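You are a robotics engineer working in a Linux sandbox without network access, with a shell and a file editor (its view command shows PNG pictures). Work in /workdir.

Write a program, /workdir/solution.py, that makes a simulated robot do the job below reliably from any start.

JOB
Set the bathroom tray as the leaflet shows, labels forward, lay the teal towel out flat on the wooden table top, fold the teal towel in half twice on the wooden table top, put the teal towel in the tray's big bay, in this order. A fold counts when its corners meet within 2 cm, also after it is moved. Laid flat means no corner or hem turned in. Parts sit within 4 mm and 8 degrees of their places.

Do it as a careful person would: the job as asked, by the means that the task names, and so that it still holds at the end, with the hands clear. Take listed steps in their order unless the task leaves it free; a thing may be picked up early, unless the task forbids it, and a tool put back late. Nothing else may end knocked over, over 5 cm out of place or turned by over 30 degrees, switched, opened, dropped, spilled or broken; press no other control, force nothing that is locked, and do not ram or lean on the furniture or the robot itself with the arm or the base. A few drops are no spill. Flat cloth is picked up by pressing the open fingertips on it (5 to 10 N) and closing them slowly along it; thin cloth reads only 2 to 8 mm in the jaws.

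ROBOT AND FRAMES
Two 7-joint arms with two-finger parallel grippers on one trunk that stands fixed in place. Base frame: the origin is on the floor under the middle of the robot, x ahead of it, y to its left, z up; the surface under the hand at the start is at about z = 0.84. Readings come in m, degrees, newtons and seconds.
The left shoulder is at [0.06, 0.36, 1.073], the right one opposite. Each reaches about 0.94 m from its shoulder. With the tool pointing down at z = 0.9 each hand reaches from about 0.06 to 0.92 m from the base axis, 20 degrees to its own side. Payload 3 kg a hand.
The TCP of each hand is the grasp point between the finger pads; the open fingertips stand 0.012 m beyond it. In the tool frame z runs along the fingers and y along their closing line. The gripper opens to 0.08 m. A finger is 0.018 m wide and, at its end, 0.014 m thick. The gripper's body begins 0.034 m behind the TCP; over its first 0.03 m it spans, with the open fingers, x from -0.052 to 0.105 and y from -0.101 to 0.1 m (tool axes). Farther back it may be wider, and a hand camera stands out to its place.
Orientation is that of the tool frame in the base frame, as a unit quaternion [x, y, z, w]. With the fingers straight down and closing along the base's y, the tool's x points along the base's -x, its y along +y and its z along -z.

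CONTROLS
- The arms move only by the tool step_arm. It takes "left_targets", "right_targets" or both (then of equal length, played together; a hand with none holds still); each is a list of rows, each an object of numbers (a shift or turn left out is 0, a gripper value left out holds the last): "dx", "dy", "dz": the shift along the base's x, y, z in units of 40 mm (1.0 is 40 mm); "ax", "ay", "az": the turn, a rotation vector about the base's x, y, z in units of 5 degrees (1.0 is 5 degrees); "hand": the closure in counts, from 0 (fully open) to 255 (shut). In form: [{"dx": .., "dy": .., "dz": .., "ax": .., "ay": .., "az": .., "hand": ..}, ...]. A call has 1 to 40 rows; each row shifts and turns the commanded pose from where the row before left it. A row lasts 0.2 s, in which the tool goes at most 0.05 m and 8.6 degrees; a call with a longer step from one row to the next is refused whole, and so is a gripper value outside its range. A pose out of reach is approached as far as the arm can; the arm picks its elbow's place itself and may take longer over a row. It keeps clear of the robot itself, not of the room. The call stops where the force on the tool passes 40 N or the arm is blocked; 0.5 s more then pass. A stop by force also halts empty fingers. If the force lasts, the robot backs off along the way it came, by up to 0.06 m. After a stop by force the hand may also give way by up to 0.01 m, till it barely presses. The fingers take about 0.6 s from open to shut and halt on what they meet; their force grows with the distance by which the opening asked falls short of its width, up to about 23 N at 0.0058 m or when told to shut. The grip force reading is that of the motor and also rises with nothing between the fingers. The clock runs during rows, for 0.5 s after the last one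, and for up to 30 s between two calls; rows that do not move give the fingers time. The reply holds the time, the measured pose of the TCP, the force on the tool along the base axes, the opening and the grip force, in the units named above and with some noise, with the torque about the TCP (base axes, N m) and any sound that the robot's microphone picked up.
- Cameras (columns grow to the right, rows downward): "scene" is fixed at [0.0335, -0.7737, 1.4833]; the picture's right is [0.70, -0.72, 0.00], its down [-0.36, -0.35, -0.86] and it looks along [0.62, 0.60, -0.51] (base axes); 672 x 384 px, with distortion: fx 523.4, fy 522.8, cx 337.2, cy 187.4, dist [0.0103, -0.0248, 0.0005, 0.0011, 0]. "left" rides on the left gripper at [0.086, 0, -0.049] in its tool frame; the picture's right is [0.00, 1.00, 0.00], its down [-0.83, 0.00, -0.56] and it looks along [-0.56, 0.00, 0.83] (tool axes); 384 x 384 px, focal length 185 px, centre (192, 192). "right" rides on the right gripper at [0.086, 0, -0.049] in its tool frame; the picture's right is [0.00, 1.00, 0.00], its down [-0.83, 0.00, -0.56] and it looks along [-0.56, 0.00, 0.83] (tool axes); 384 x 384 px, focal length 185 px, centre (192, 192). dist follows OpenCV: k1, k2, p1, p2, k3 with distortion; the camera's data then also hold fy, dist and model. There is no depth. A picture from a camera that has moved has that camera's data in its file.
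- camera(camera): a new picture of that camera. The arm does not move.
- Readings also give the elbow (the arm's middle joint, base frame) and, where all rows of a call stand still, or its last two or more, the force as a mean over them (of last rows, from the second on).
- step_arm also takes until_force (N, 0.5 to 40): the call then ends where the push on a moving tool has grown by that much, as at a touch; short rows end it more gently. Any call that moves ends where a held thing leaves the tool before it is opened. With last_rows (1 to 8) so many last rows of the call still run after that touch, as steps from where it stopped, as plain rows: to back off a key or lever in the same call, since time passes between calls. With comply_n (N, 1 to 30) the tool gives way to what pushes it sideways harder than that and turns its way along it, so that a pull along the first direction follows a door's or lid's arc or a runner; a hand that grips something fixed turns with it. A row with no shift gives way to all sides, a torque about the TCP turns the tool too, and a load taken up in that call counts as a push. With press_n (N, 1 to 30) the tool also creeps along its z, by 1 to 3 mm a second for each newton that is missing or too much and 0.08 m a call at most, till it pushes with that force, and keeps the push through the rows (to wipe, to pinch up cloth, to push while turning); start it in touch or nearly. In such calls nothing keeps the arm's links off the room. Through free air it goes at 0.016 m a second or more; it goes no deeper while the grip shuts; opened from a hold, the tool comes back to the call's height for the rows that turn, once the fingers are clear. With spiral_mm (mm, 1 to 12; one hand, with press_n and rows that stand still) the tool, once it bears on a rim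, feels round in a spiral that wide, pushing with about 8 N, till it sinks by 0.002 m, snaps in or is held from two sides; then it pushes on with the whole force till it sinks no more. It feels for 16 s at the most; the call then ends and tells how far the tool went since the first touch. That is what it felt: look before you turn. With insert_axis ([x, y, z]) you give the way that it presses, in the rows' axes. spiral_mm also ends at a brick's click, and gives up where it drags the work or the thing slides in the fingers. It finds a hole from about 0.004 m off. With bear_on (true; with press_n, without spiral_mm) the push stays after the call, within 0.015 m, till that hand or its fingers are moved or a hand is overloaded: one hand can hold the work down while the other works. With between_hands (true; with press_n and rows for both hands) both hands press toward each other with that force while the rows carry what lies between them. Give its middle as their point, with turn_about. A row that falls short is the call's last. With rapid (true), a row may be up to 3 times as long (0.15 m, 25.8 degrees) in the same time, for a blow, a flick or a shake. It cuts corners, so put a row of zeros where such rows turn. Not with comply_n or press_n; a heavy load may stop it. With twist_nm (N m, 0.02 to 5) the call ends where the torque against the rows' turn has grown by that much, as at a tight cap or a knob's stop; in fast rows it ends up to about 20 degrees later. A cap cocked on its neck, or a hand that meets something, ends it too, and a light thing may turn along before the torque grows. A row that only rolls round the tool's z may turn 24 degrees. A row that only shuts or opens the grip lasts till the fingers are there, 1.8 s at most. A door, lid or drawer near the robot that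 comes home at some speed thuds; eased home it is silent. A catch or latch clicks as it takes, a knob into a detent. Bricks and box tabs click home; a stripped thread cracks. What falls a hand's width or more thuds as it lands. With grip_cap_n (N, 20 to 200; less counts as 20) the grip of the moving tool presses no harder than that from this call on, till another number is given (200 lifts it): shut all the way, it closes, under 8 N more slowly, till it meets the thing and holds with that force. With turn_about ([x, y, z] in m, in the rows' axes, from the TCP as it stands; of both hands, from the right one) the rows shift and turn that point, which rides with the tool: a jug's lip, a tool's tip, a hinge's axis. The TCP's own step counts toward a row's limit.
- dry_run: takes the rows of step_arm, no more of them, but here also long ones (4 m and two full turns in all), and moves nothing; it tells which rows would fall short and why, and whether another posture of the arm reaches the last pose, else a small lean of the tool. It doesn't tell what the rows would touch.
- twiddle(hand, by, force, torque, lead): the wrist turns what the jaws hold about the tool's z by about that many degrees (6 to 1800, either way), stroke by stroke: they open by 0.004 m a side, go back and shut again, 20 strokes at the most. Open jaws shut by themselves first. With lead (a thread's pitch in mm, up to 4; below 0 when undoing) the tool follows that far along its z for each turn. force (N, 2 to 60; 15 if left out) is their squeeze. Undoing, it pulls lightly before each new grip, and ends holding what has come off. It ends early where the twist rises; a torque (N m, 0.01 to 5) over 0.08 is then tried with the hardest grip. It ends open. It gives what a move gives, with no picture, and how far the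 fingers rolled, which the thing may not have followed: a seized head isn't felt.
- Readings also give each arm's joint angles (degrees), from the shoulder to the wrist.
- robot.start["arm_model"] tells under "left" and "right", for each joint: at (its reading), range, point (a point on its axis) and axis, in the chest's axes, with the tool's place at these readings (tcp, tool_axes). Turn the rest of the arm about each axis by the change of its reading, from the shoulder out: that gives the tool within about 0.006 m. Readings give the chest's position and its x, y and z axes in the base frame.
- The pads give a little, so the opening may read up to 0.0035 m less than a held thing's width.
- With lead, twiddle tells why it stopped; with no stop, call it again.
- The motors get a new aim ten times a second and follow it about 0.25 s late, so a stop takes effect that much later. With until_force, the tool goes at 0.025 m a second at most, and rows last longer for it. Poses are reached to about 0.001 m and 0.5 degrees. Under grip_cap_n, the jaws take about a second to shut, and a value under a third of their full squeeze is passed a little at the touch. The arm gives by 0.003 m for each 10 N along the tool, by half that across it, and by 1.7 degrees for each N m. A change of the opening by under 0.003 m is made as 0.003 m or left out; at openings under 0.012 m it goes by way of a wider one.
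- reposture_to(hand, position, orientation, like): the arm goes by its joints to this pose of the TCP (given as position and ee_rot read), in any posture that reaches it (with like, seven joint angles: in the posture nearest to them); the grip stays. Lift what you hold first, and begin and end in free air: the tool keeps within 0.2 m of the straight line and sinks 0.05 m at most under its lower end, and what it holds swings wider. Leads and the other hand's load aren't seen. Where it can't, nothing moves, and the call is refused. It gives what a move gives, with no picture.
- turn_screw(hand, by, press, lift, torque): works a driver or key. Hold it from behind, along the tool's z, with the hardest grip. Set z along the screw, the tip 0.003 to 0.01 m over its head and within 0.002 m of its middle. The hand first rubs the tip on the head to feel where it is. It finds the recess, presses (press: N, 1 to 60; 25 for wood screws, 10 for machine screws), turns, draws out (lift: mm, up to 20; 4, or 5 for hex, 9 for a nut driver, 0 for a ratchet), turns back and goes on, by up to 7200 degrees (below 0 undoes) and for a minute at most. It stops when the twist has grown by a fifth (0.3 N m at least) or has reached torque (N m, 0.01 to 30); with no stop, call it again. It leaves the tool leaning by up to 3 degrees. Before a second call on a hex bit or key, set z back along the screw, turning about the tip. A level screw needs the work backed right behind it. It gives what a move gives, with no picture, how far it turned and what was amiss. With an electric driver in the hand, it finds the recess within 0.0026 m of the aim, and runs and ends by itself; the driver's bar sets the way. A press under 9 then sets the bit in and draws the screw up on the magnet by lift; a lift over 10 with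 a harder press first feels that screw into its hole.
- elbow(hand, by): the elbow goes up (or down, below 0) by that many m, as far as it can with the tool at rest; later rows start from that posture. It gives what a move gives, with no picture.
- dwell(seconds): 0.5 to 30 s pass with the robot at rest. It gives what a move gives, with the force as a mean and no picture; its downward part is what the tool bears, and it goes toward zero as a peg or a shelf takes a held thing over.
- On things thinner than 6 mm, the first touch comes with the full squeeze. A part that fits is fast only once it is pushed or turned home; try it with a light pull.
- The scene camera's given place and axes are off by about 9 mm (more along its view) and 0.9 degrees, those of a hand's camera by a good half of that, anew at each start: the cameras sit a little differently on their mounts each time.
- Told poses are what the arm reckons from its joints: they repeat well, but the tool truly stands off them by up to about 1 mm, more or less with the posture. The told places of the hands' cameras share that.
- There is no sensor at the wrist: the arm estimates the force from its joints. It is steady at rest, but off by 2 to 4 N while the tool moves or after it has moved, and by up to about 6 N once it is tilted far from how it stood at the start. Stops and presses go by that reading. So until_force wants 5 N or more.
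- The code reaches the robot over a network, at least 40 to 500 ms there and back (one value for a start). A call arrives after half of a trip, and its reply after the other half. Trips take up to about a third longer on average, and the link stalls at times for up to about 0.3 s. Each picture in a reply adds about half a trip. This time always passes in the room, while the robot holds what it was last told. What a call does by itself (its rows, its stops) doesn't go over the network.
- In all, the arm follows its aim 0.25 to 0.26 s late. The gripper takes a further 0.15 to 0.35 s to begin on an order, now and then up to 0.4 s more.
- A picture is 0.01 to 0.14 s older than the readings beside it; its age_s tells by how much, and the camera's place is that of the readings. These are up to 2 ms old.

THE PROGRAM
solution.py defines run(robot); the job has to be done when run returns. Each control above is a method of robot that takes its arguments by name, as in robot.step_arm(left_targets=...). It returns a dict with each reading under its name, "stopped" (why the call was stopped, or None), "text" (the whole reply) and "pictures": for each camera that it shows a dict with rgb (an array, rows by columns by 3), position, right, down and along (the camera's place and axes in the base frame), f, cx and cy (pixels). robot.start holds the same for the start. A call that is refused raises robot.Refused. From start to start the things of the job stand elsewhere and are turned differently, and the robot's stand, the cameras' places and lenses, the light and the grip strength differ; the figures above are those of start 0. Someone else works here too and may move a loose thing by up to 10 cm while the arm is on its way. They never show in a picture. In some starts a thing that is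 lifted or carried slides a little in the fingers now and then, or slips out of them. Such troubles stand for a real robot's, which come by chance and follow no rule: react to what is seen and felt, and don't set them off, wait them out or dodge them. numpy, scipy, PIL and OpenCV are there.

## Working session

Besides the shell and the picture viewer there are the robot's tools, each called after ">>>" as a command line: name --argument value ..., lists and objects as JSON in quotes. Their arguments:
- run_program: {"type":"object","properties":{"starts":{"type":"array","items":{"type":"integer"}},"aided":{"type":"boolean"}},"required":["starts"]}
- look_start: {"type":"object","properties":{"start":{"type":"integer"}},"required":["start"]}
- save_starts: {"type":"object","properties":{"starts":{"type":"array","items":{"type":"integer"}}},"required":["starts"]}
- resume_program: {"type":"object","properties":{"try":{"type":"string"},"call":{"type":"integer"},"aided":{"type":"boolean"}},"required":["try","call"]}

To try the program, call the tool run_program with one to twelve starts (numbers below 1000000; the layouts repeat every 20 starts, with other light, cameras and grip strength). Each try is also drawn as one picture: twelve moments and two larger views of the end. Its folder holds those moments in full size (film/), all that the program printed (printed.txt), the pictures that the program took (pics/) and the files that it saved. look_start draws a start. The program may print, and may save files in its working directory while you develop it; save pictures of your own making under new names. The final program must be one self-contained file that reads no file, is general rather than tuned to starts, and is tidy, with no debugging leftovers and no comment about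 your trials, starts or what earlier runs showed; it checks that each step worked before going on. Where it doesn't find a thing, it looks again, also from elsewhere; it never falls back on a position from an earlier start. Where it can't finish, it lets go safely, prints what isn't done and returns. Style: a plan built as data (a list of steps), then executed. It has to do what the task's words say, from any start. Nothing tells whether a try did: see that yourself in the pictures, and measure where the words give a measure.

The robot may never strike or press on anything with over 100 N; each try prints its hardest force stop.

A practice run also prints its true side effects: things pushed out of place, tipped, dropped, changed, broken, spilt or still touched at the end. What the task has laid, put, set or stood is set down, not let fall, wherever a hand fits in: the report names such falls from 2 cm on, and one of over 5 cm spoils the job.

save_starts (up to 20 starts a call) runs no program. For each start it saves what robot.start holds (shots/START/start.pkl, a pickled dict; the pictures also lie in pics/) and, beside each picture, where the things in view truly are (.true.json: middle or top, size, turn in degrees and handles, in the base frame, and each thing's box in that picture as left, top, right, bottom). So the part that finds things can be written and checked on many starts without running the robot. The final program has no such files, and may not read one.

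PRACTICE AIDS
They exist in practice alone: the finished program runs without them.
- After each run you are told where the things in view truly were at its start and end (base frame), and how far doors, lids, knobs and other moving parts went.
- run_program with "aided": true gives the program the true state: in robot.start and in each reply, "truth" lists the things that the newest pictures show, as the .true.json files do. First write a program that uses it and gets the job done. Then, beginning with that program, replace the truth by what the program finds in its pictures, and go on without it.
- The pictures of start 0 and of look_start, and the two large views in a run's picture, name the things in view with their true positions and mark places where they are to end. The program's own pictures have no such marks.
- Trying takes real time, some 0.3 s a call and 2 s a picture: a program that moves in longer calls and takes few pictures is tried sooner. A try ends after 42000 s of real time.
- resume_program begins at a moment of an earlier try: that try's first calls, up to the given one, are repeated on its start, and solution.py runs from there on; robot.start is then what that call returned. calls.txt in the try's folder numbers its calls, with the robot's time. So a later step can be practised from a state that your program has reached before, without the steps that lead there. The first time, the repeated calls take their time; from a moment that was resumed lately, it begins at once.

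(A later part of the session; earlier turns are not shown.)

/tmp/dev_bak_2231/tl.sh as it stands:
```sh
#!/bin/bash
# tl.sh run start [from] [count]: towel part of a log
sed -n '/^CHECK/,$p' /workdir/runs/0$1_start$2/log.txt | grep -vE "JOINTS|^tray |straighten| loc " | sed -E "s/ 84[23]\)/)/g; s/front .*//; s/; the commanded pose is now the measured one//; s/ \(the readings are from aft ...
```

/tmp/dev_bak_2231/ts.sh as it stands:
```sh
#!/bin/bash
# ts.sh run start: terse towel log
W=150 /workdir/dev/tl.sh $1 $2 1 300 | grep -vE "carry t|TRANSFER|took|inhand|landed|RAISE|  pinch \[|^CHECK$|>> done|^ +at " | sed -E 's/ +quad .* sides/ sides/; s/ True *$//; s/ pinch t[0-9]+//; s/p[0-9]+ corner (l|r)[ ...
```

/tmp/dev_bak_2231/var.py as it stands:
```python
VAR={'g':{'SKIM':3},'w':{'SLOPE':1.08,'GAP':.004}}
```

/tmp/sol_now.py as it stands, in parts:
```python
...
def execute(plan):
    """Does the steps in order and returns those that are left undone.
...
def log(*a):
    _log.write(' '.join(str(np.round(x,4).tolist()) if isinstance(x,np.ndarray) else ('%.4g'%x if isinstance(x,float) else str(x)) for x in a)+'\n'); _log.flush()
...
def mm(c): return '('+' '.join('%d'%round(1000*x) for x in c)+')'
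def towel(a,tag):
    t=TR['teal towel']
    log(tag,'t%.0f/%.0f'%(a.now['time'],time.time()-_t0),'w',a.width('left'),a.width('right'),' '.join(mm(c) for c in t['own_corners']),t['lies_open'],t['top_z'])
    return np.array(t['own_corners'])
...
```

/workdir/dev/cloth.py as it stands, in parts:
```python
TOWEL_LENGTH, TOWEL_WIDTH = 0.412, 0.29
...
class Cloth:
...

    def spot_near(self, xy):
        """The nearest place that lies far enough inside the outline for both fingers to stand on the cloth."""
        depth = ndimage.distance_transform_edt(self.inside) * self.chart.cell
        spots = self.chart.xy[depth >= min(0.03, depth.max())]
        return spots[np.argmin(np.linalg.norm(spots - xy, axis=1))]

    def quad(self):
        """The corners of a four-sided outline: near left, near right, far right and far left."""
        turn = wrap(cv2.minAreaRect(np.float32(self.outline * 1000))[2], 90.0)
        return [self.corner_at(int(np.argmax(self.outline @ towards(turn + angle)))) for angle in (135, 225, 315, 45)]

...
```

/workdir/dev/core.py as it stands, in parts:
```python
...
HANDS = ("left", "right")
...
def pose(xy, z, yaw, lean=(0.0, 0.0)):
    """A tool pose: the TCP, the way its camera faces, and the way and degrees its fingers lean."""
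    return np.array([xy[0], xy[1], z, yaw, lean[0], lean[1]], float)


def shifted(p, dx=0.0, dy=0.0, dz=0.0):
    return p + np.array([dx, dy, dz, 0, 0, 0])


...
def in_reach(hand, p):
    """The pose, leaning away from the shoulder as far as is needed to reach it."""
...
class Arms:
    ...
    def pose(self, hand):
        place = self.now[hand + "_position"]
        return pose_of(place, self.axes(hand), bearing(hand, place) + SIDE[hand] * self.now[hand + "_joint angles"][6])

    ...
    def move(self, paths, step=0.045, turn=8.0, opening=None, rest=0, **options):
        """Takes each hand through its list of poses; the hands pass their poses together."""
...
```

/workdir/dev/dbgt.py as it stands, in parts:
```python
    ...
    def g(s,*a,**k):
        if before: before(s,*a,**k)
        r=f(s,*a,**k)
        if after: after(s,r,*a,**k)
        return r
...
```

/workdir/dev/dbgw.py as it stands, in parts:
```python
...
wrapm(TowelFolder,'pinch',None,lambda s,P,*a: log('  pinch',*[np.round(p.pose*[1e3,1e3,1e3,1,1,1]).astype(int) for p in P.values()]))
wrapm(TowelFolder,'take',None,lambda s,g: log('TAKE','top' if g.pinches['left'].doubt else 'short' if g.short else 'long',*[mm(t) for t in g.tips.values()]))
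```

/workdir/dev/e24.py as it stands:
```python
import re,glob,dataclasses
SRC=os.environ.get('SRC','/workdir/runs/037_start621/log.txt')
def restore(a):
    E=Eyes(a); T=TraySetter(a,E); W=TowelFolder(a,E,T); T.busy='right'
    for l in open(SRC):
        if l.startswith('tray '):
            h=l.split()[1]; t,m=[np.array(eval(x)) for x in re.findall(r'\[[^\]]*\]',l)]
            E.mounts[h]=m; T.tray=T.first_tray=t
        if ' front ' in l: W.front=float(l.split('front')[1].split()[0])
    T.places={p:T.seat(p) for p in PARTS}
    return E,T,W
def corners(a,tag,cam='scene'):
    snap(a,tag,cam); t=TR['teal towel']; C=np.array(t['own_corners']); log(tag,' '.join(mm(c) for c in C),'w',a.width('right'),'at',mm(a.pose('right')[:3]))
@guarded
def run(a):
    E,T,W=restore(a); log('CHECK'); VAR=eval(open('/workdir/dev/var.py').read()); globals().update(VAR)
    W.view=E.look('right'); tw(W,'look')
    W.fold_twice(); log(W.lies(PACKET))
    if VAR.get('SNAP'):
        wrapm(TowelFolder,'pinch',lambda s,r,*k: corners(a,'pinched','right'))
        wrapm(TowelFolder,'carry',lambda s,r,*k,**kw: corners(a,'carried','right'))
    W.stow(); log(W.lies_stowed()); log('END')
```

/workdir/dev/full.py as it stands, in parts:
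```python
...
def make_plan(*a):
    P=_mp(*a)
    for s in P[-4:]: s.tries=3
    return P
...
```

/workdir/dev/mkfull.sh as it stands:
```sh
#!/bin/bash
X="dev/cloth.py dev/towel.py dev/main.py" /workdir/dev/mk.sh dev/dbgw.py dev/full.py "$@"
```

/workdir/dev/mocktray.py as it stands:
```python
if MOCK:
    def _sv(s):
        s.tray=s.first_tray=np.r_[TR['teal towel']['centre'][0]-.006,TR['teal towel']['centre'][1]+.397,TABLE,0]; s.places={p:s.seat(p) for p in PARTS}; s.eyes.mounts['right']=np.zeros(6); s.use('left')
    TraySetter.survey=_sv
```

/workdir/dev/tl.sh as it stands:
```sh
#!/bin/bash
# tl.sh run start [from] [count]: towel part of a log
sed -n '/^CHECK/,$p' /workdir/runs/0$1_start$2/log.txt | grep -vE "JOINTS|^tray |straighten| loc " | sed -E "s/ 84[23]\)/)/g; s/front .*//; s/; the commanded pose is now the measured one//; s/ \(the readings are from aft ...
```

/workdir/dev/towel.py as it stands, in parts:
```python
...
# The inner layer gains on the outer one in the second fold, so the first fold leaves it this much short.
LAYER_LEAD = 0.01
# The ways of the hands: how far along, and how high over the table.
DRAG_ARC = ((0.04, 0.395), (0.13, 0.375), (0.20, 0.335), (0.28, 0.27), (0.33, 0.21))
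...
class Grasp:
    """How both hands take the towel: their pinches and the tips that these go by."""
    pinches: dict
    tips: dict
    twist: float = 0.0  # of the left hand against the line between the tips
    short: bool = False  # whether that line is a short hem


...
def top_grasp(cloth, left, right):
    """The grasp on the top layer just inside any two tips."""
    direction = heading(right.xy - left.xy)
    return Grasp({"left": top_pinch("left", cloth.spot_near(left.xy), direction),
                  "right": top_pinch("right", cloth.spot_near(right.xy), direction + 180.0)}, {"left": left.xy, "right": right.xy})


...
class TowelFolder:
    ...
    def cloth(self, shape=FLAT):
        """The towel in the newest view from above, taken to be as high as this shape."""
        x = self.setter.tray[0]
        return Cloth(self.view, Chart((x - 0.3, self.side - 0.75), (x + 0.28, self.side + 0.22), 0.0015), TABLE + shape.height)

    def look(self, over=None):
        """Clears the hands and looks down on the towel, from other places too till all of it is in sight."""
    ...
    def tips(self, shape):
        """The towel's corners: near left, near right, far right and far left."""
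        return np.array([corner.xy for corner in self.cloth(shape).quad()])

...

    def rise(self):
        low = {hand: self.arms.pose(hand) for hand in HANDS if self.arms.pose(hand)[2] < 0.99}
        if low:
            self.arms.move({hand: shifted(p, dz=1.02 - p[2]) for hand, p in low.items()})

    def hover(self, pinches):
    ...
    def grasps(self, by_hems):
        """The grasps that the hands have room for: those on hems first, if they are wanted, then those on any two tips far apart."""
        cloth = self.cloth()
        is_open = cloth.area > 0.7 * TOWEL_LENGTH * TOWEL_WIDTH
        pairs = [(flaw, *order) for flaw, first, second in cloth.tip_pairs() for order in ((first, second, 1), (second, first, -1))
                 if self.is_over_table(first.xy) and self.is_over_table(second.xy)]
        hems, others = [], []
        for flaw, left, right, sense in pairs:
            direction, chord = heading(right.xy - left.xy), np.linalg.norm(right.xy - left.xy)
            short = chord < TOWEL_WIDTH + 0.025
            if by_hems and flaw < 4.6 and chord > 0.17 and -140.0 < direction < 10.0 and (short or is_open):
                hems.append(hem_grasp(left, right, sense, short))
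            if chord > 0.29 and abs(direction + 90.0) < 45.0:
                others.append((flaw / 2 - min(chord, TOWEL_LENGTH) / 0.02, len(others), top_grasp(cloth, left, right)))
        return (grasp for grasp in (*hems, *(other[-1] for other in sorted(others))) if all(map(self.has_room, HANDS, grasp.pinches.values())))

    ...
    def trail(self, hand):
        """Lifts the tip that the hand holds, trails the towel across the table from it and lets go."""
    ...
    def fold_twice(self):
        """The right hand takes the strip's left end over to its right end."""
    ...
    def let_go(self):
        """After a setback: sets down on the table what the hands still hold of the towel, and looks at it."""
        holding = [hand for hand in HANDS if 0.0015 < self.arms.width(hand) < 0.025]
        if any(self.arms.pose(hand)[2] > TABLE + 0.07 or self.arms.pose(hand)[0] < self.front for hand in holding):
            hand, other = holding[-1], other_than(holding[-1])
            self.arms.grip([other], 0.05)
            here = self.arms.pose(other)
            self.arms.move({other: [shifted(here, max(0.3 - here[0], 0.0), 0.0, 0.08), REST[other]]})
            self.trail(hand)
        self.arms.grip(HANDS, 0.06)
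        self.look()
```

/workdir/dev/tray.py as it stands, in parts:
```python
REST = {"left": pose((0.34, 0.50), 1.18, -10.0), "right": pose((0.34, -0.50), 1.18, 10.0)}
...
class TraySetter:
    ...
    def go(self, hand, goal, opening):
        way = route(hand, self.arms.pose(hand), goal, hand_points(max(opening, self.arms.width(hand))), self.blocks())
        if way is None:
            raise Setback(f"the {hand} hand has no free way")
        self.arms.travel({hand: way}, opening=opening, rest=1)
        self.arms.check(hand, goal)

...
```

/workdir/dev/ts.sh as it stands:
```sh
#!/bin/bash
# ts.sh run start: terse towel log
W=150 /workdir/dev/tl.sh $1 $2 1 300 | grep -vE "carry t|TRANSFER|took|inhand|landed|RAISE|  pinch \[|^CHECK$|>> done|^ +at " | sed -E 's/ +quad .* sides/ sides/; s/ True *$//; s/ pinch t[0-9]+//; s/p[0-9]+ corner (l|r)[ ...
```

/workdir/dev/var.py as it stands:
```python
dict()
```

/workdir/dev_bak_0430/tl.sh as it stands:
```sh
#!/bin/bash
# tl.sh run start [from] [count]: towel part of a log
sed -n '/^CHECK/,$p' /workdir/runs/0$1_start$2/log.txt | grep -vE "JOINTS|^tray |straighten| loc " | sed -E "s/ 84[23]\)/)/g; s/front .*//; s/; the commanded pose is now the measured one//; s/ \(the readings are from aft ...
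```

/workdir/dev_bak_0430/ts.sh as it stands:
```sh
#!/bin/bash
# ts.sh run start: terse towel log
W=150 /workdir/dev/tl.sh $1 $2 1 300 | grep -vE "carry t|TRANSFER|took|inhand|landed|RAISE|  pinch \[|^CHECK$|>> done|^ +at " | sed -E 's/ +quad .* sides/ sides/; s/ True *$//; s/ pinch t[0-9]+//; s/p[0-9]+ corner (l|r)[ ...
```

```bash
cd /workdir; python3 - <<'EOF'
p='dev/towel.py'; s=open(p).read()
s=s.replace("if by_hems and flaw < 4.6 and chord > 0.17 and","if by_hems and flaw < 3.9 and chord > 0.235 and")
s=s.replace('''    def rise(self):
        low = {hand: self.arms.pose(hand) for hand in HANDS if self.arms.pose(hand)[2] < 0.99}
        if low:
            self.arms.move({hand: shifted(p, dz=1.02 - p[2]) for hand, p in low.items()})
''','''    def rise(self, hands=HANDS):
        low = {hand: self.arms.pose(hand) for hand in hands if self.arms.pose(hand)[2] < 0.99}
        if low:
            self.arms.move({hand: in_reach(hand, shifted(p, max(0.3 - p[0], 0.0), 0.0, 1.02 - p[2])) for hand, p in low.items()})
''')
s=s.replace('''            here = self.arms.pose(other)
            self.arms.move({other: [shifted(here, max(0.3 - here[0], 0.0), 0.0, 0.08), REST[other]]})
            self.trail(hand)
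''','''            self.rise([other])
            self.setter.go(other, REST[other], 0.05)
            self.trail(hand)
''')
s=s.replace("LAYER_LEAD = 0.01\n","LAYER_LEAD = 0.009\n")
open(p,'w').write(s)
EOF
cat > dev/e29.py <<'EOF'
exec(open('/workdir/dev/e24.py').read().split('@guarded')[0])
@guarded
def run(a):
    E,T,W=restore(a); log('CHECK'); VAR=eval(open('/workdir/dev/var.py').read()); globals().update(VAR)
    W.view=E.look('right'); W.fold_twice()
    P=make_plan(T,W)[-4:]; P[0].tries=4
    log([s.name for s in execute(P)])
EOF
dev/mkfull.sh dev/mocktray.py; python3 dev/mock.py 1 | tail -3; dev/mkfull.sh dev/e29.py
```

```text
2175 solution.py
mock ok, sim time 95
2178 solution.py
```

>>> resume_program --try "037_start621" --call 287 --aided true

```text
start 621: the program ran to its end; ended at 665 s after 74 calls; force stops 1, the hardest at 40 N; side effects: teal towel is still touched; picture: runs/047_start621/film.png
truly, at the start (base frame, m): shampoo refill middle [0.514, -0.16, 0.888], turned 31.0 degrees; shower gel refill middle [0.523, 0.019, 0.894], turned 11.0 degrees; body lotion refill middle [0.541, -0.073, 0.894], turned 133.0 degrees; tooth mug middle [0.456, 0.024, 0.887], turned 69.0 degrees; china soap dish middle [0.455, -0.082, 0.856], turned -10.0 degrees; lemon soap middle [0.367, -0.005, 0.856], turned -102.0 degrees; mug cover middle [0.365, -0.09, 0.854], turned -90.0 degrees; teal towel middle [0.461, -0.387, 0.86], its own corners [[0.541, -0.298, 0.843], [0.467, -0.372, 0.843], [0.289, -0.352, 0.843], [0.469, -0.549, 0.843]], 35% lying open; wooden table top top [0.695, -0.4, 0.84], turned -90.0 degrees; tray's big bay top [0.455, -0.036, 0.846], turned -90.0 degrees; wooden bathroom tray middle [0.455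, 0.01, 0.855], turned -90.0 degrees; stud press lever middle [0.806, -0.04, 1.162], turned to -0.0 degrees (shut 0.0, open 38.0); press stud middle [0.73, -0.025, 0.842], turned 90.0 degrees; press stud middle [0.73, -0.06, 0.842], turned 90.0 degrees; press stud middle [0.73, -0.095, 0.842], turned 90.0 degrees; press stud middle [0.73, -0.13, 0.842], turned 90.0 degrees
truly, at the end (base frame, m): shampoo refill middle [0.565, 0.107, 0.894], turned -93.0 degrees; shower gel refill middle [0.524, 0.108, 0.894], turned -91.0 degrees; body lotion refill middle [0.48, 0.108, 0.894], turned -89.0 degrees; tooth mug middle [0.427, 0.108, 0.887], turned 53.0 degrees; china soap dish middle [0.351, 0.108, 0.872], turned 90.0 degrees; lemon soap middle [0.351, 0.109, 0.883], turned -90.0 degrees; mug cover middle [0.428, 0.107, 0.923], turned -93.0 degrees; teal towel middle [0.365, -0.392, 0.969], its own corners [[0.321, -0.241, 1.096], [0.385, -0.205, 0.86], [0.43, -0.546, 0.843], [0.335, -0.4, 0.974]], 19% lying open; wooden table top top [0.695, -0.4, 0.84], turned -90.0 degrees; tray's big bay top [0.455, -0.036, 0.846], turned -90.0 degrees; wooden bathroom tray middle [0.455, 0.01, 0.855], turned -90.0 degrees; film sleeve middle [0.605, -0.704, 0.84], its own corners [[0.658, -0.789, 0.84], [0.672, -0.629, 0.84], [0.553, -0.619, 0.84], [0.539, -0.778, 0.84]], 100% lying open
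truly, parts that move: stud press lever turns from 0 (shut) to 38 (open) degrees: -0 at the start, -0 to -0 on the way, -0 at the end; stud press ram slides from 0 (shut) to 46 (open) mm: -0 at the start, -0 to -0 on the way, -0 at the end; bag sealer arm turns from 0 (shut) to 24 (open) degrees: -0 at the start, -0 to -0 on the way, -0 at the end; spray bottle trigger turns from 0 (shut) to 20 (open) degrees: -0 at the start, -0 to -0 on the way, -0 at the end
```

```bash
cd /workdir; dev/ts.sh 47 621 | cut -c1-1200
```

```text
FOLD_TWICE| p2 tip (0 0) true(0 3)| p2 hem (543 -171) shift -1| held 0.0125| p3 look t532 (598 -588 849) (590 -582) (599 -578 865) (598 -590 854) 0.27| sides (200 152 210 145) bow 5 area 299
TOW held 0.0053
TRAIL p4 look t559 (385 -234) (423 -338) (431 -620 852) (474 -360 865) 0.4| sides (444 16 450 134) bow 54 area 449|TAKE top (361 -182) (420 -626)| p5 tip (11 0) true(-13 52)| p6 tip (11 3) true(-1 -3)| held 0.004 0.0059
HANG_AND_LAY stretch False 0.3818| p7 look t590 (540 -143 857) (403 -341 844) (545 -631) (581 -381 848) 0.43| sides (501 21 491 7) bow 136 area 489|TAKE top (402 -342) (529 -647)| p8 tip (-2 -2) true(-3 -2)|!! the towel's corner is not where it should be
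LET_GO p11 look t601 (540 -143 857) (403 -341 844) (545 -631) (581 -381 848) 0.43| sides (501 28 495 13) bow 137 area 489|TAKE top (402 -342) (528 -645)| p12 tip (-1 -1) true(-3 -2)|!! the towel's corner is not where it should be
LET_GO p15 look t613 (540 -143 857) (403 -341 844) (545 -631) (581 -381 848) 0.43| sides (498 19 515 21) bow 137 area 489|TAKE top (402 -342) (529 -645)| p16 tip (-2 -1) true(-3 -2)|!! the towel's corner is not where it should be
LET_GO p19 look t624 (540 -143 857) (403 -341 844) (545 -631) (581 -381 848) 0.43| sides (500 20 509 18) bow 137 area 489
TOW held 0.004
TRAIL p20 look t647 (457 -189) (390 -405) (382 -630) (497 -409 848) 0.43| sides (461 10 431 67) bow 89 area 488|TAKE short (456 -191) (331 -408)| p21 tip (-1 3) true(-2 0)| p22 tip (7 2) true(-52 0)| held 0.0046 0.0043
DRAG_OPEN NOTE ['stopped in row 15 (left hand): the force on the tool passed its limit at 40 N'] w 0.004 0.004|!! stopped in row 15 (left hand): the force on the tool passed its limit at 40 N|['lay the towel flat', 'fold the towel once', 'fold the towel again', 'put the towel in the bay']|
```

View /workdir/runs/047_start621/film.png

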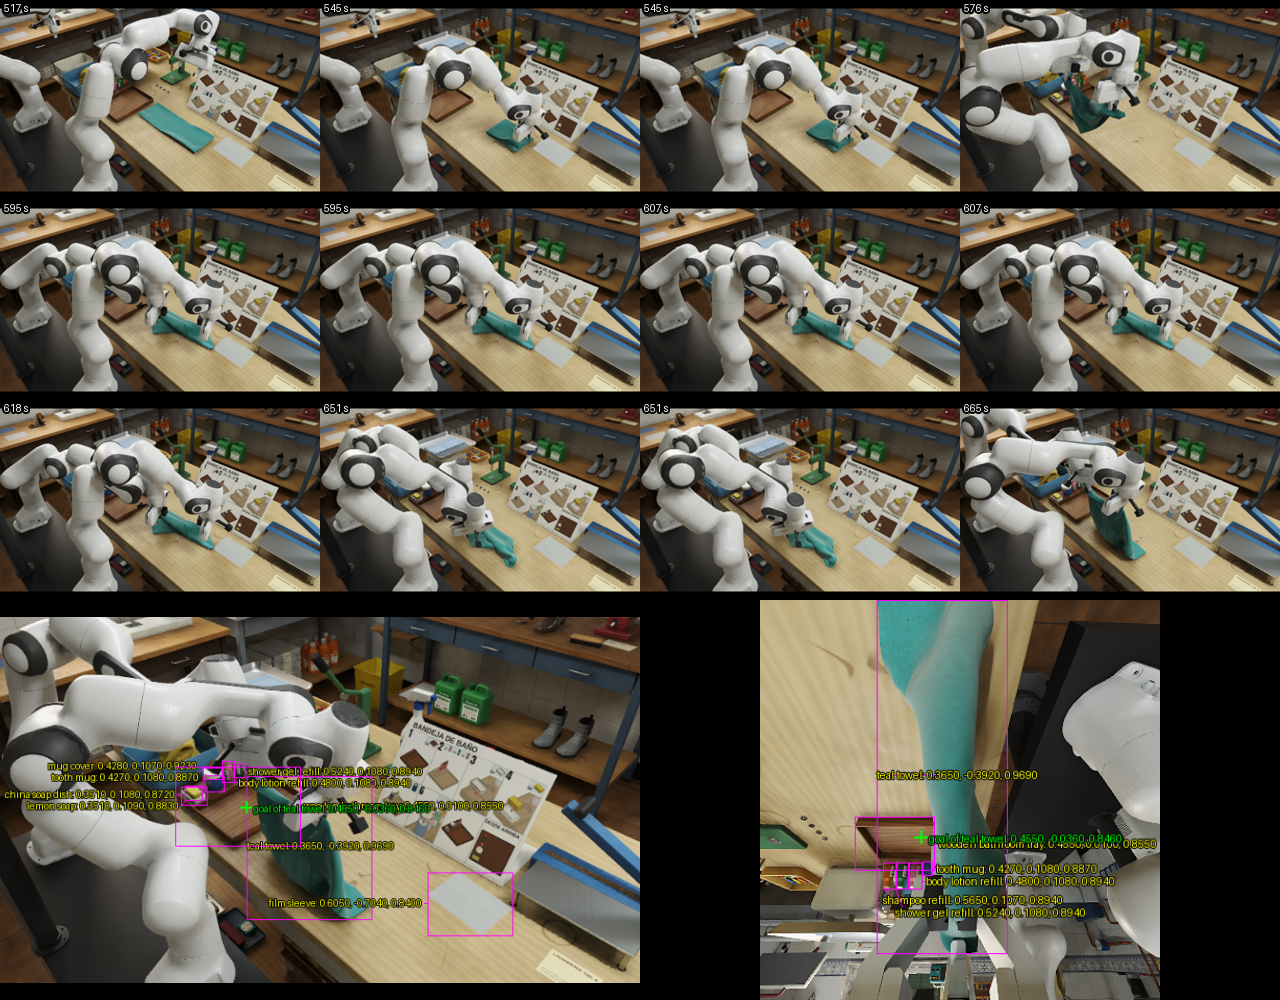

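```bash
cd /workdir; python3 - <<'EOF'
p='dev/cloth.py'; s=open(p).read()
a=s.index("    def spot_near"); b=s.index("    def quad")
s=s[:a]+'''    def spot_near(self, xy):
        """The place near this one that lies best inside the outline for both fingers to stand on the cloth."""
        depth = (ndimage.distance_transform_edt(self.inside) * self.chart.cell)[self.inside]
        spots = self.chart.xy[self.inside]
        distance = np.linalg.norm(spots - xy, axis=1)
        return spots[np.argmax(np.minimum(depth, 0.03) - 0.1 * distance - 3.0 * np.maximum(distance - 0.044, 0.0))]

'''+s[b:]
open(p,'w').write(s)
p='dev/towel.py'; s=open(p).read()
s=s.replace('''direction + 180.0)}, {"left": left.xy, "right": right.xy})
''','''direction + 180.0)}, {})
''')
s=s.replace("others.append((flaw / 2 - min(chord, TOWEL_LENGTH) / 0.02,","others.append((flaw / 2 + abs(chord - 0.405) / 0.02,")
s=s.replace('''    """How both hands take the towel: their pinches and the tips that these go by."""''','''    """How both hands take the towel: their pinches and the corners by which these are aimed."""''')
open(p,'w').write(s)
p='dev/dbgw.py'; s=open(p).read()
s=s.replace("*[mm(t) for t in g.tips.values()]))","*[mm(t.pose[:2]) for t in g.pinches.values()]))")
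open(p,'w').write(s)
EOF
dev/mkfull.sh dev/mocktray.py; python3 dev/mock.py 7 | tail -3; dev/mkfull.sh
```

```text
2176 solution.py
mock ok, sim time 96
2172 solution.py
```

>>> run_program --starts '[707,716,708,710,703,714,700,705]' --aided true

```text
start 707: the program ran to its end; ended at 481 s after 277 calls; force stops 0; side effects: none; picture: runs/048_start707/film.png
truly, at the start (base frame, m): shampoo refill middle [0.629, -0.134, 0.894], turned -60.0 degrees; shower gel refill middle [0.645, -0.051, 0.894], turned 66.0 degrees; body lotion refill middle [0.516, -0.208, 0.888], turned -154.0 degrees; tooth mug middle [0.55, -0.04, 0.887], turned -90.0 degrees; china soap dish middle [0.555, -0.132, 0.856], turned -10.0 degrees; lemon soap middle [0.467, -0.055, 0.856], turned -102.0 degrees; mug cover middle [0.465, -0.14, 0.854], turned -90.0 degrees; teal towel middle [0.561, -0.437, 0.86], its own corners [[0.641, -0.348, 0.843], [0.567, -0.422, 0.843], [0.389, -0.402, 0.843], [0.569, -0.599, 0.843]], 35% lying open; wooden table top top [0.795, -0.45, 0.84], turned -90.0 degrees; tray's big bay top [0.555, -0.086, 0.846], turned -90.0 degrees; wooden bathroom tray middle [0.555, -0.04, 0.855], turned -90.0 degrees; stud press lever middle [0.906, -0.09, 1.162], turned to -0.0 degrees (shut 0.0, open 38.0); face towel middle [0.82, 0.23, 1.039], its own corners [[0.952, 0.163, 1.037], [0.951, 0.168, 1.042], [0.69, 0.17, 1.043], [0.691, 0.166, 1.037]], 52% lying open; laundry scale pan middle [0.82, 0.23, 1.035], slid to 0.0003 (shut 0.0, open 0.03); press stud middle [0.83, -0.075, 0.842], turned 90.0 degrees; press stud middle [0.83, -0.11, 0.842], turned 90.0 degrees
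truly, at the end (base frame, m): shampoo refill middle [0.666, 0.057, 0.894], turned -90.0 degrees; shower gel refill middle [0.624, 0.057, 0.894], turned -92.0 degrees; body lotion refill middle [0.58, 0.057, 0.894], turned -89.0 degrees; tooth mug middle [0.527, 0.057, 0.887], turned -120.0 degrees; china soap dish middle [0.452, 0.058, 0.872], turned 90.0 degrees; lemon soap middle [0.452, 0.055, 0.883], turned -90.0 degrees; mug cover middle [0.527, 0.056, 0.923], turned -90.0 degrees; teal towel middle [0.533, -0.09, 0.858], its own corners [[0.638, -0.024, 0.854], [0.625, -0.021, 0.849], [0.626, -0.028, 0.866], [0.634, -0.023, 0.86]], 26% lying open; wooden table top top [0.795, -0.45, 0.84], turned -90.0 degrees; tray's big bay top [0.555, -0.086, 0.846], turned -90.0 degrees; small cream tub middle [0.522, 0.451, 0.902], turned -90.0 degrees; yellow t-shirt middle [0.518, 0.257, 0.89], its own corners (two of the hem, then the upper outer ends) [[0.51, 0.337, 0.858], [0.521, 0.265, 0.857], [0.42, 0.208, 0.857], [0.594, 0.312, 0.857]], the middle of its top edge [0.494, 0.169, 0.864], 20% lying open; small blue tub middle [0.509, 0.261, 0.894], turned -90.0 degrees
truly, parts that move: stud press lever turns from 0 (shut) to 38 (open) degrees: -0 at the start, -0 to -0 on the way, -0 at the end; laundry scale pan slides from 0 (shut) to 30 (open) mm: 0.3 at the start, 0.3 to 0.3 on the way, 0.3 at the end; stud press ram slides from 0 (shut) to 46 (open) mm: -0 at the start, -0 to -0 on the way, -0 at the end; spray bottle trigger turns from 0 (shut) to 20 (open) degrees: -0 at the start, -0 to -0 on the way, -0 at the end

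start 716: the program ran to its end; ended at 454 s after 263 calls; force stops 0; side effects: none; picture: runs/048_start716/film.png
truly, at the start (base frame, m): shampoo refill middle [0.54, -0.145, 0.894], turned -60.0 degrees; shower gel refill middle [0.521, -0.028, 0.894], turned 88.0 degrees; body lotion refill middle [0.54, -0.088, 0.894], turned -70.0 degrees; tooth mug middle [0.45, -0.04, 0.887], turned -90.0 degrees; china soap dish middle [0.455, -0.132, 0.856], turned -10.0 degrees; lemon soap middle [0.367, -0.055, 0.856], turned -102.0 degrees; mug cover middle [0.365, -0.14, 0.854], turned -90.0 degrees; teal towel middle [0.461, -0.437, 0.86], its own corners [[0.541, -0.348, 0.843], [0.467, -0.422, 0.843], [0.289, -0.402, 0.843], [0.469, -0.599, 0.843]], 35% lying open; wooden table top top [0.695, -0.45, 0.84], turned -90.0 degrees; tray's big bay top [0.455, -0.086, 0.846], turned -90.0 degrees; wooden bathroom tray middle [0.455, -0.04, 0.855], turned -90.0 degrees; stud press lever middle [0.806, -0.09, 1.162], turned to -0.0 degrees (shut 0.0, open 38.0); press stud middle [0.73, -0.075, 0.842], turned 90.0 degrees; press stud middle [0.73, -0.11, 0.842], turned 90.0 degrees; face towel middle [0.72, 0.23, 1.039], its own corners [[0.852, 0.164, 1.037], [0.851, 0.169, 1.042], [0.59, 0.17, 1.043], [0.591, 0.166, 1.037]], 52% lying open; laundry scale pan middle [0.72, 0.23, 1.035], slid to 0.0003 (shut 0.0, open 0.03)
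truly, at the end (base frame, m): shampoo refill middle [0.566, 0.059, 0.894], turned -91.0 degrees; shower gel refill middle [0.523, 0.059, 0.894], turned -87.0 degrees; body lotion refill middle [0.481, 0.059, 0.894], turned -90.0 degrees; tooth mug middle [0.428, 0.059, 0.887], turned -120.0 degrees; china soap dish middle [0.352, 0.058, 0.872], turned 90.0 degrees; lemon soap middle [0.353, 0.058, 0.883], turned -90.0 degrees; mug cover middle [0.427, 0.058, 0.923], turned -44.0 degrees; teal towel middle [0.445, -0.087, 0.858], its own corners [[0.554, -0.028, 0.85], [0.539, -0.024, 0.849], [0.539, -0.023, 0.869], [0.554, -0.026, 0.856]], 26% lying open; wooden table top top [0.695, -0.45, 0.84], turned -90.0 degrees; tray's big bay top [0.455, -0.086, 0.846], turned -90.0 degrees; small blue tub middle [0.409, 0.261, 0.894], turned -90.0 degrees
truly, parts that move: stud press lever turns from 0 (shut) to 38 (open) degrees: -0 at the start, -0 to -0 on the way, -0 at the end; laundry scale pan slides from 0 (shut) to 30 (open) mm: 0.3 at the start, 0.3 to 0.3 on the way, 0.3 at the end; stud press ram slides from 0 (shut) to 46 (open) mm: -0 at the start, -0 to -0 on the way, -0 at the end; spray bottle trigger turns from 0 (shut) to 20 (open) degrees: -0 at the start, -0 to -0 on the way, -0 at the end; bag sealer arm turns from 0 (shut) to 24 (open) degrees: -0 at the start, -0 to -0 on the way, -0 at the end

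start 708: the program ran to its end; ended at 768 s after 392 calls; force stops 0; side effects: none; picture: runs/048_start708/film.png
truly, at the start (base frame, m): shampoo refill middle [0.54, -0.045, 0.894], turned -60.0 degrees; shower gel refill middle [0.514, 0.067, 0.894], turned 22.0 degrees; body lotion refill middle [0.54, 0.012, 0.894], turned -70.0 degrees; tooth mug middle [0.45, 0.06, 0.887], turned -90.0 degrees; china soap dish middle [0.455, -0.032, 0.856], turned -10.0 degrees; lemon soap middle [0.367, 0.045, 0.856], turned -102.0 degrees; mug cover middle [0.365, -0.04, 0.854], turned -90.0 degrees; teal towel middle [0.461, -0.337, 0.86], its own corners [[0.541, -0.248, 0.843], [0.467, -0.322, 0.843], [0.289, -0.302, 0.843], [0.469, -0.499, 0.843]], 35% lying open; wooden table top top [0.695, -0.35, 0.84], turned -90.0 degrees; tray's big bay top [0.455, 0.014, 0.846], turned -90.0 degrees; wooden bathroom tray middle [0.455, 0.06, 0.855], turned -90.0 degrees; yellow t-shirt middle [0.418, 0.357, 0.89], its own corners (two of the hem, then the upper outer ends) [[0.41, 0.437, 0.858], [0.421, 0.365, 0.857], [0.32, 0.308, 0.857], [0.494, 0.412, 0.857]], the middle of its top edge [0.394, 0.27, 0.864], 20% lying open; small blue tub middle [0.409, 0.361, 0.894], turned -90.0 degrees
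truly, at the end (base frame, m): shower gel refill middle [0.523, 0.159, 0.894], turned -90.0 degrees; body lotion refill middle [0.482, 0.159, 0.894], turned -87.0 degrees; tooth mug middle [0.428, 0.158, 0.887], turned -89.0 degrees; china soap dish middle [0.351, 0.158, 0.872], turned 90.0 degrees; lemon soap middle [0.351, 0.159, 0.883], turned -89.0 degrees; mug cover middle [0.427, 0.159, 0.923], turned -45.0 degrees; teal towel middle [0.445, 0.013, 0.857], its own corners [[0.552, 0.076, 0.853], [0.542, 0.077, 0.849], [0.538, 0.078, 0.867], [0.552, 0.076, 0.859]], 26% lying open; wooden table top top [0.695, -0.35, 0.84], turned -90.0 degrees; tray's big bay top [0.455, 0.014, 0.846], turned -90.0 degrees; small cream tub middle [0.422, 0.551, 0.902], turned -90.0 degrees; yellow t-shirt middle [0.418, 0.357, 0.89], its own corners (two of the hem, then the upper outer ends) [[0.41, 0.437, 0.858], [0.421, 0.365, 0.857], [0.32, 0.308, 0.857], [0.494, 0.412, 0.857]], the middle of its top edge [0.394, 0.27, 0.864], 20% lying open; small blue tub middle [0.409, 0.361, 0.894], turned -90.0 degrees; face towel middle [0.72, 0.33, 1.039], its own corners [[0.852, 0.264, 1.037], [0.851, 0.269, 1.042], [0.59, 0.27, 1.043], [0.591, 0.266, 1.037]], 52% lying open; laundry scale pan middle [0.72, 0.33, 1.035], slid to 0.0003 (shut 0.0, open 0.03)
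truly, parts that move: stud press lever turns from 0 (shut) to 38 (open) degrees: -0 at the start, -0 to -0 on the way, -0 at the end; laundry scale pan slides from 0 (shut) to 30 (open) mm: 0.3 at the start, 0.3 to 0.3 on the way, 0.3 at the end; stud press ram slides from 0 (shut) to 46 (open) mm: -0 at the start, -0 to -0 on the way, -0 at the end; spray bottle trigger turns from 0 (shut) to 20 (open) degrees: -0 at the start, -0 to -0 on the way, -0 at the end

start 710: the program ran to its end; ended at 536 s after 294 calls; force stops 1, the hardest at 40 N; side effects: none; picture: runs/048_start710/film.png
truly, at the start (base frame, m): shampoo refill middle [0.49, -0.007, 0.888], turned 51.0 degrees; shower gel refill middle [0.591, 0.19, 0.894], turned -13.0 degrees; body lotion refill middle [0.583, 0.044, 0.894], turned 118.0 degrees; tooth mug middle [0.515, 0.175, 0.887], turned -179.0 degrees; china soap dish middle [0.505, 0.068, 0.856], turned -10.0 degrees; lemon soap middle [0.409, -0.043, 0.85], turned -155.0 degrees; mug cover middle [0.415, 0.06, 0.854], turned -90.0 degrees; teal towel middle [0.511, -0.237, 0.86], its own corners [[0.591, -0.148, 0.843], [0.517, -0.222, 0.843], [0.339, -0.202, 0.843], [0.519, -0.399, 0.843]], 35% lying open; wooden table top top [0.745, -0.25, 0.84], turned -90.0 degrees; tray's big bay top [0.505, 0.114, 0.846], turned -90.0 degrees; stud press lever middle [0.856, 0.11, 1.162], turned to -0.0 degrees (shut 0.0, open 38.0); stud press ram middle [0.905, 0.11, 0.986], slid to -0.0 (shut 0.0, open 0.046); press stud middle [0.78, 0.125, 0.842], turned 90.0 degrees; press stud middle [0.78, 0.09, 0.842], turned 90.0 degrees; press stud middle [0.78, 0.055, 0.842], turned 90.0 degrees; wooden bathroom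 tray middle [0.505, 0.16, 0.855], turned -90.0 degrees
truly, at the end (base frame, m): shampoo refill middle [0.616, 0.26, 0.894], turned -92.0 degrees; shower gel refill middle [0.573, 0.261, 0.894], turned -92.0 degrees; body lotion refill middle [0.532, 0.26, 0.894], turned -93.0 degrees; tooth mug middle [0.478, 0.26, 0.887], turned -134.0 degrees; china soap dish middle [0.401, 0.26, 0.872], turned 90.0 degrees; lemon soap middle [0.401, 0.262, 0.883], turned -90.0 degrees; mug cover middle [0.477, 0.26, 0.923], turned -45.0 degrees; teal towel middle [0.492, 0.103, 0.858], its own corners [[0.579, 0.17, 0.849], [0.59, 0.176, 0.854], [0.585, 0.179, 0.861], [0.578, 0.176, 0.867]], 26% lying open; wooden table top top [0.745, -0.25, 0.84], turned -90.0 degrees; tray's big bay top [0.505, 0.116, 0.846], turned -90.0 degrees; yellow t-shirt middle [0.468, 0.457, 0.89], its own corners (two of the hem, then the upper outer ends) [[0.46, 0.537, 0.858], [0.471, 0.465, 0.857], [0.37, 0.408, 0.857], [0.544, 0.512, 0.857]], the middle of its top edge [0.444, 0.369, 0.864], 20% lying open; small blue tub middle [0.459, 0.461, 0.894], turned -90.0 degrees; small cream tub middle [0.472, 0.651, 0.902], turned -90.0 degrees
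truly, parts that move: stud press lever turns from 0 (shut) to 38 (open) degrees: -0 at the start, -0 to -0 on the way, -0 at the end; stud press ram slides from 0 (shut) to 46 (open) mm: -0 at the start, -0 to -0 on the way, -0 at the end; laundry scale pan slides from 0 (shut) to 30 (open) mm: 0.3 at the start, 0.3 to 0.3 on the way, 0.3 at the end

start 703: the program ran to its end; ended at 568 s after 267 calls; force stops 0; side effects: none; picture: runs/048_start703/film.png
truly, at the start (base frame, m): shampoo refill middle [0.532, -0.163, 0.888], turned 2.0 degrees; shower gel refill middle [0.561, 0.02, 0.894], turned 81.0 degrees; body lotion refill middle [0.59, -0.038, 0.894], turned -70.0 degrees; tooth mug middle [0.5, 0.01, 0.887], turned -90.0 degrees; china soap dish middle [0.505, -0.082, 0.856], turned -10.0 degrees; lemon soap middle [0.417, -0.005, 0.856], turned -102.0 degrees; mug cover middle [0.401, -0.095, 0.854], turned 74.0 degrees; teal towel middle [0.511, -0.387, 0.86], its own corners [[0.591, -0.298, 0.843], [0.517, -0.372, 0.843], [0.339, -0.352, 0.843], [0.519, -0.549, 0.843]], 35% lying open; wooden table top top [0.745, -0.4, 0.84], turned -90.0 degrees; tray's big bay top [0.505, -0.036, 0.846], turned -90.0 degrees; wooden bathroom tray middle [0.505, 0.01, 0.855], turned -90.0 degrees; stud press lever middle [0.856, -0.04, 1.162], turned to -0.0 degrees (shut 0.0, open 38.0); press stud middle [0.78, -0.025, 0.842], turned 90.0 degrees; press stud middle [0.78, -0.06, 0.842], turned 90.0 degrees; press stud middle [0.78, -0.095, 0.842], turned 90.0 degrees; press stud middle [0.78, -0.13, 0.842], turned 90.0 degrees
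truly, at the end (base frame, m): shampoo refill middle [0.615, 0.107, 0.894], turned -89.0 degrees; shower gel refill middle [0.573, 0.107, 0.894], turned -91.0 degrees; body lotion refill middle [0.531, 0.108, 0.894], turned -89.0 degrees; tooth mug middle [0.476, 0.108, 0.887], turned -46.0 degrees; china soap dish middle [0.401, 0.109, 0.872], turned 90.0 degrees; lemon soap middle [0.401, 0.108, 0.883], turned -90.0 degrees; mug cover middle [0.476, 0.108, 0.923], turned 119.0 degrees; teal towel middle [0.497, -0.033, 0.858], its own corners [[0.606, 0.026, 0.855], [0.595, 0.035, 0.849], [0.597, 0.028, 0.866], [0.609, 0.019, 0.859]], 27% lying open; wooden table top top [0.745, -0.4, 0.84], turned -90.0 degrees; tray's big bay top [0.505, -0.036, 0.846], turned -90.0 degrees; small cream tub middle [0.472, 0.501, 0.902], turned -90.0 degrees; yellow t-shirt middle [0.468, 0.307, 0.89], its own corners (two of the hem, then the upper outer ends) [[0.46, 0.387, 0.858], [0.471, 0.315, 0.857], [0.37, 0.258, 0.857], [0.544, 0.362, 0.857]], the middle of its top edge [0.444, 0.219, 0.864], 20% lying open; small blue tub middle [0.459, 0.311, 0.894], turned -90.0 degrees
truly, parts that move: stud press lever turns from 0 (shut) to 38 (open) degrees: -0 at the start, -0 to -0 on the way, -0 at the end; laundry scale pan slides from 0 (shut) to 30 (open) mm: 0.3 at the start, 0.3 to 0.3 on the way, 0.3 at the end; stud press ram slides from 0 (shut) to 46 (open) mm: -0 at the start, -0 to -0 on the way, -0 at the end; spray bottle trigger turns from 0 (shut) to 20 (open) degrees: -0 at the start, -0 to -0 on the way, -0 at the end

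start 714: the program ran to its end; ended at 413 s after 230 calls; force stops 0; side effects: none; picture: runs/048_start714/film.png
truly, at the start (base frame, m): shampoo refill middle [0.45, -0.059, 0.888], turned 149.0 degrees; shower gel refill middle [0.54, 0.145, 0.894], turned -111.0 degrees; body lotion refill middle [0.54, 0.062, 0.894], turned -70.0 degrees; tooth mug middle [0.45, 0.11, 0.887], turned -90.0 degrees; china soap dish middle [0.455, 0.018, 0.856], turned -10.0 degrees; lemon soap middle [0.356, 0.013, 0.856], turned 164.0 degrees; mug cover middle [0.36, -0.082, 0.848], turned -153.0 degrees; teal towel middle [0.461, -0.287, 0.86], its own corners [[0.541, -0.198, 0.843], [0.467, -0.272, 0.843], [0.289, -0.252, 0.843], [0.469, -0.449, 0.843]], 35% lying open; wooden table top top [0.695, -0.3, 0.84], turned -90.0 degrees; tray's big bay top [0.455, 0.064, 0.846], turned -90.0 degrees; small cream tub middle [0.422, 0.601, 0.902], turned -90.0 degrees; yellow t-shirt middle [0.418, 0.407, 0.89], its own corners (two of the hem, then the upper outer ends) [[0.41, 0.487, 0.858], [0.421, 0.415, 0.857], [0.32, 0.358, 0.857], [0.494, 0.462, 0.857]], the middle of its top edge [0.394, 0.32, 0.864], 20% lying open; small blue tub middle [0.409, 0.411, 0.894], turned -90.0 degrees; face towel middle [0.72, 0.38, 1.039], its own corners [[0.852, 0.314, 1.037], [0.851, 0.319, 1.042], [0.59, 0.32, 1.043], [0.591, 0.316, 1.037]], 52% lying open; laundry scale pan middle [0.72, 0.38, 1.035], slid to 0.0003 (shut 0.0, open 0.03); bathroom tray leaflet middle [0.795, -0.425, 0.973], turned -90.0 degrees
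truly, at the end (base frame, m): shower gel refill middle [0.523, 0.208, 0.894], turned -87.0 degrees; body lotion refill middle [0.48, 0.208, 0.894], turned -90.0 degrees; tooth mug middle [0.427, 0.209, 0.887], turned -45.0 degrees; china soap dish middle [0.352, 0.208, 0.872], turned 90.0 degrees; lemon soap middle [0.352, 0.211, 0.883], turned 90.0 degrees; mug cover middle [0.427, 0.208, 0.923], turned -122.0 degrees; teal towel middle [0.451, 0.063, 0.857], its own corners [[0.56, 0.126, 0.851], [0.546, 0.127, 0.849], [0.531, 0.129, 0.868], [0.561, 0.126, 0.857]], 26% lying open; wooden table top top [0.695, -0.3, 0.84], turned -90.0 degrees; tray's big bay top [0.455, 0.064, 0.846], turned -90.0 degrees; small cream tub middle [0.422, 0.601, 0.902], turned -90.0 degrees; small blue tub middle [0.409, 0.411, 0.894], turned -90.0 degrees; face towel middle [0.719, 0.38, 1.039], its own corners [[0.852, 0.314, 1.037], [0.851, 0.319, 1.043], [0.59, 0.32, 1.043], [0.59, 0.316, 1.037]], 52% lying open; laundry scale pan middle [0.72, 0.38, 1.035], slid to 0.0001 (shut 0.0, open 0.03); film sleeve middle [0.6, -0.6, 0.84], its own corners [[0.66, -0.68, 0.84], [0.66, -0.52, 0.84], [0.54, -0.52, 0.84], [0.54, -0.68, 0.84]], 100% lying open
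truly, parts that move: laundry scale pan slides from 0 (shut) to 30 (open) mm: 0.3 at the start, 0.1 to 0.3 on the way, 0.1 at the end; stud press lever turns from 0 (shut) to 38 (open) degrees: -0 at the start, -0 to -0 on the way, -0 at the end; stud press ram slides from 0 (shut) to 46 (open) mm: -0 at the start, -0 to -0 on the way, -0 at the end; spray bottle trigger turns from 0 (shut) to 20 (open) degrees: -0 at the start, -0 to -0 on the way, -0 at the end

start 700: the program ran to its end; ended at 520 s after 273 calls; force stops 0; side effects: none; picture: runs/048_start700/film.png
truly, at the start (base frame, m): shampoo refill middle [0.64, 0.005, 0.894], turned -60.0 degrees; shower gel refill middle [0.64, 0.12, 0.894], turned -125.0 degrees; body lotion refill middle [0.64, 0.062, 0.894], turned -70.0 degrees; tooth mug middle [0.55, 0.11, 0.887], turned -90.0 degrees; china soap dish middle [0.555, 0.018, 0.856], turned -10.0 degrees; lemon soap middle [0.467, 0.095, 0.856], turned -102.0 degrees; mug cover middle [0.465, 0.01, 0.854], turned -90.0 degrees; teal towel middle [0.561, -0.287, 0.86], its own corners [[0.641, -0.198, 0.843], [0.567, -0.272, 0.843], [0.389, -0.252, 0.843], [0.569, -0.449, 0.843]], 35% lying open; wooden table top top [0.795, -0.3, 0.84], turned -90.0 degrees; tray's big bay top [0.555, 0.064, 0.846], turned -90.0 degrees; small cream tub middle [0.522, 0.601, 0.902], turned -90.0 degrees; yellow t-shirt middle [0.518, 0.407, 0.89], its own corners (two of the hem, then the upper outer ends) [[0.51, 0.487, 0.858], [0.521, 0.415, 0.857], [0.42, 0.358, 0.857], [0.594, 0.462, 0.857]], the middle of its top edge [0.494, 0.319, 0.864], 20% lying open; small blue tub middle [0.509, 0.411, 0.894], turned -90.0 degrees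; film sleeve middle [0.7, -0.6, 0.84], its own corners [[0.76, -0.68, 0.84], [0.76, -0.52, 0.84], [0.64, -0.52, 0.84], [0.64, -0.68, 0.84]], 100% lying open; face towel middle [0.82, 0.38, 1.039], its own corners [[0.952, 0.313, 1.037], [0.951, 0.318, 1.042], [0.69, 0.32, 1.043], [0.691, 0.316, 1.037]], 52% lying open; bathroom tray leaflet middle [0.895, -0.425, 0.973], turned -90.0 degrees
truly, at the end (base frame, m): tooth mug middle [0.528, 0.208, 0.887], turned -45.0 degrees; china soap dish middle [0.451, 0.208, 0.872], turned 90.0 degrees; lemon soap middle [0.453, 0.209, 0.883], turned -90.0 degrees; mug cover middle [0.527, 0.209, 0.923], turned -45.0 degrees; teal towel middle [0.551, 0.055, 0.858], its own corners [[0.636, 0.131, 0.849], [0.65, 0.127, 0.851], [0.651, 0.128, 0.857], [0.638, 0.13, 0.866]], 26% lying open; wooden table top top [0.795, -0.3, 0.84], turned -90.0 degrees; tray's big bay top [0.555, 0.064, 0.846], turned -90.0 degrees; small blue tub middle [0.509, 0.411, 0.894], turned -90.0 degrees; small cream tub middle [0.522, 0.601, 0.902], turned -90.0 degrees
truly, parts that move: laundry scale pan slides from 0 (shut) to 30 (open) mm: 0.3 at the start, 0.3 to 0.3 on the way, 0.3 at the end; stud press ram slides from 0 (shut) to 46 (open) mm: -0 at the start, -0 to -0 on the way, -0 at the end; stud press lever turns from 0 (shut) to 38 (open) degrees: -0 at the start, -0 to -0 on the way, -0 at the end

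start 705: the program ran to its end; ended at 462 s after 245 calls; force stops 0; side effects: none; picture: runs/048_start705/film.png
truly, at the start (base frame, m): shampoo refill middle [0.59, -0.045, 0.894], turned -60.0 degrees; shower gel refill middle [0.506, -0.112, 0.888], turned 104.0 degrees; body lotion refill middle [0.59, 0.012, 0.894], turned -70.0 degrees; tooth mug middle [0.541, 0.08, 0.887], turned -167.0 degrees; china soap dish middle [0.505, -0.032, 0.856], turned -10.0 degrees; lemon soap middle [0.417, 0.045, 0.856], turned -102.0 degrees; mug cover middle [0.415, -0.04, 0.854], turned -90.0 degrees; teal towel middle [0.511, -0.337, 0.86], its own corners [[0.591, -0.248, 0.843], [0.517, -0.322, 0.843], [0.339, -0.302, 0.843], [0.519, -0.499, 0.843]], 35% lying open; wooden table top top [0.745, -0.35, 0.84], turned -90.0 degrees; tray's big bay top [0.505, 0.014, 0.846], turned -90.0 degrees; wooden bathroom tray middle [0.505, 0.06, 0.855], turned -90.0 degrees; stud press lever middle [0.856, 0.01, 1.162], turned to -0.0 degrees (shut 0.0, open 38.0); press stud middle [0.78, -0.01, 0.842], turned 90.0 degrees; press stud middle [0.78, 0.025, 0.842], turned 90.0 degrees; press stud middle [0.78, -0.045, 0.842], turned 90.0 degrees; press stud middle [0.78, -0.08, 0.842], turned 90.0 degrees
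truly, at the end (base frame, m): shampoo refill middle [0.614, 0.159, 0.894], turned -92.0 degrees; shower gel refill middle [0.572, 0.159, 0.894], turned -90.0 degrees; body lotion refill middle [0.532, 0.158, 0.894], turned -91.0 degrees; tooth mug middle [0.476, 0.159, 0.887], turned -122.0 degrees; china soap dish middle [0.4, 0.158, 0.872], turned 90.0 degrees; lemon soap middle [0.401, 0.16, 0.883], turned -90.0 degrees; mug cover middle [0.477, 0.158, 0.923], turned -90.0 degrees; teal towel middle [0.515, -0.214, 0.857], its own corners [[0.701, -0.334, 0.843], [0.497, -0.236, 0.843], [0.358, -0.104, 0.843], [0.481, -0.215, 0.843]], 37% lying open; wooden table top top [0.745, -0.35, 0.84], turned -90.0 degrees; tray's big bay top [0.505, 0.014, 0.846], turned -90.0 degrees; yellow t-shirt middle [0.468, 0.357, 0.89], its own corners (two of the hem, then the upper outer ends) [[0.46, 0.437, 0.858], [0.471, 0.366, 0.857], [0.37, 0.308, 0.857], [0.544, 0.412, 0.857]], the middle of its top edge [0.444, 0.27, 0.864], 20% lying open; small blue tub middle [0.459, 0.361, 0.894], turned -90.0 degrees
truly, parts that move: stud press lever turns from 0 (shut) to 38 (open) degrees: -0 at the start, -0 to -0 on the way, -0 at the end; laundry scale pan slides from 0 (shut) to 30 (open) mm: 0.3 at the start, 0.3 to 0.3 on the way, 0.3 at the end; stud press ram slides from 0 (shut) to 46 (open) mm: -0 at the start, -0 to -0 on the way, -0 at the end
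```

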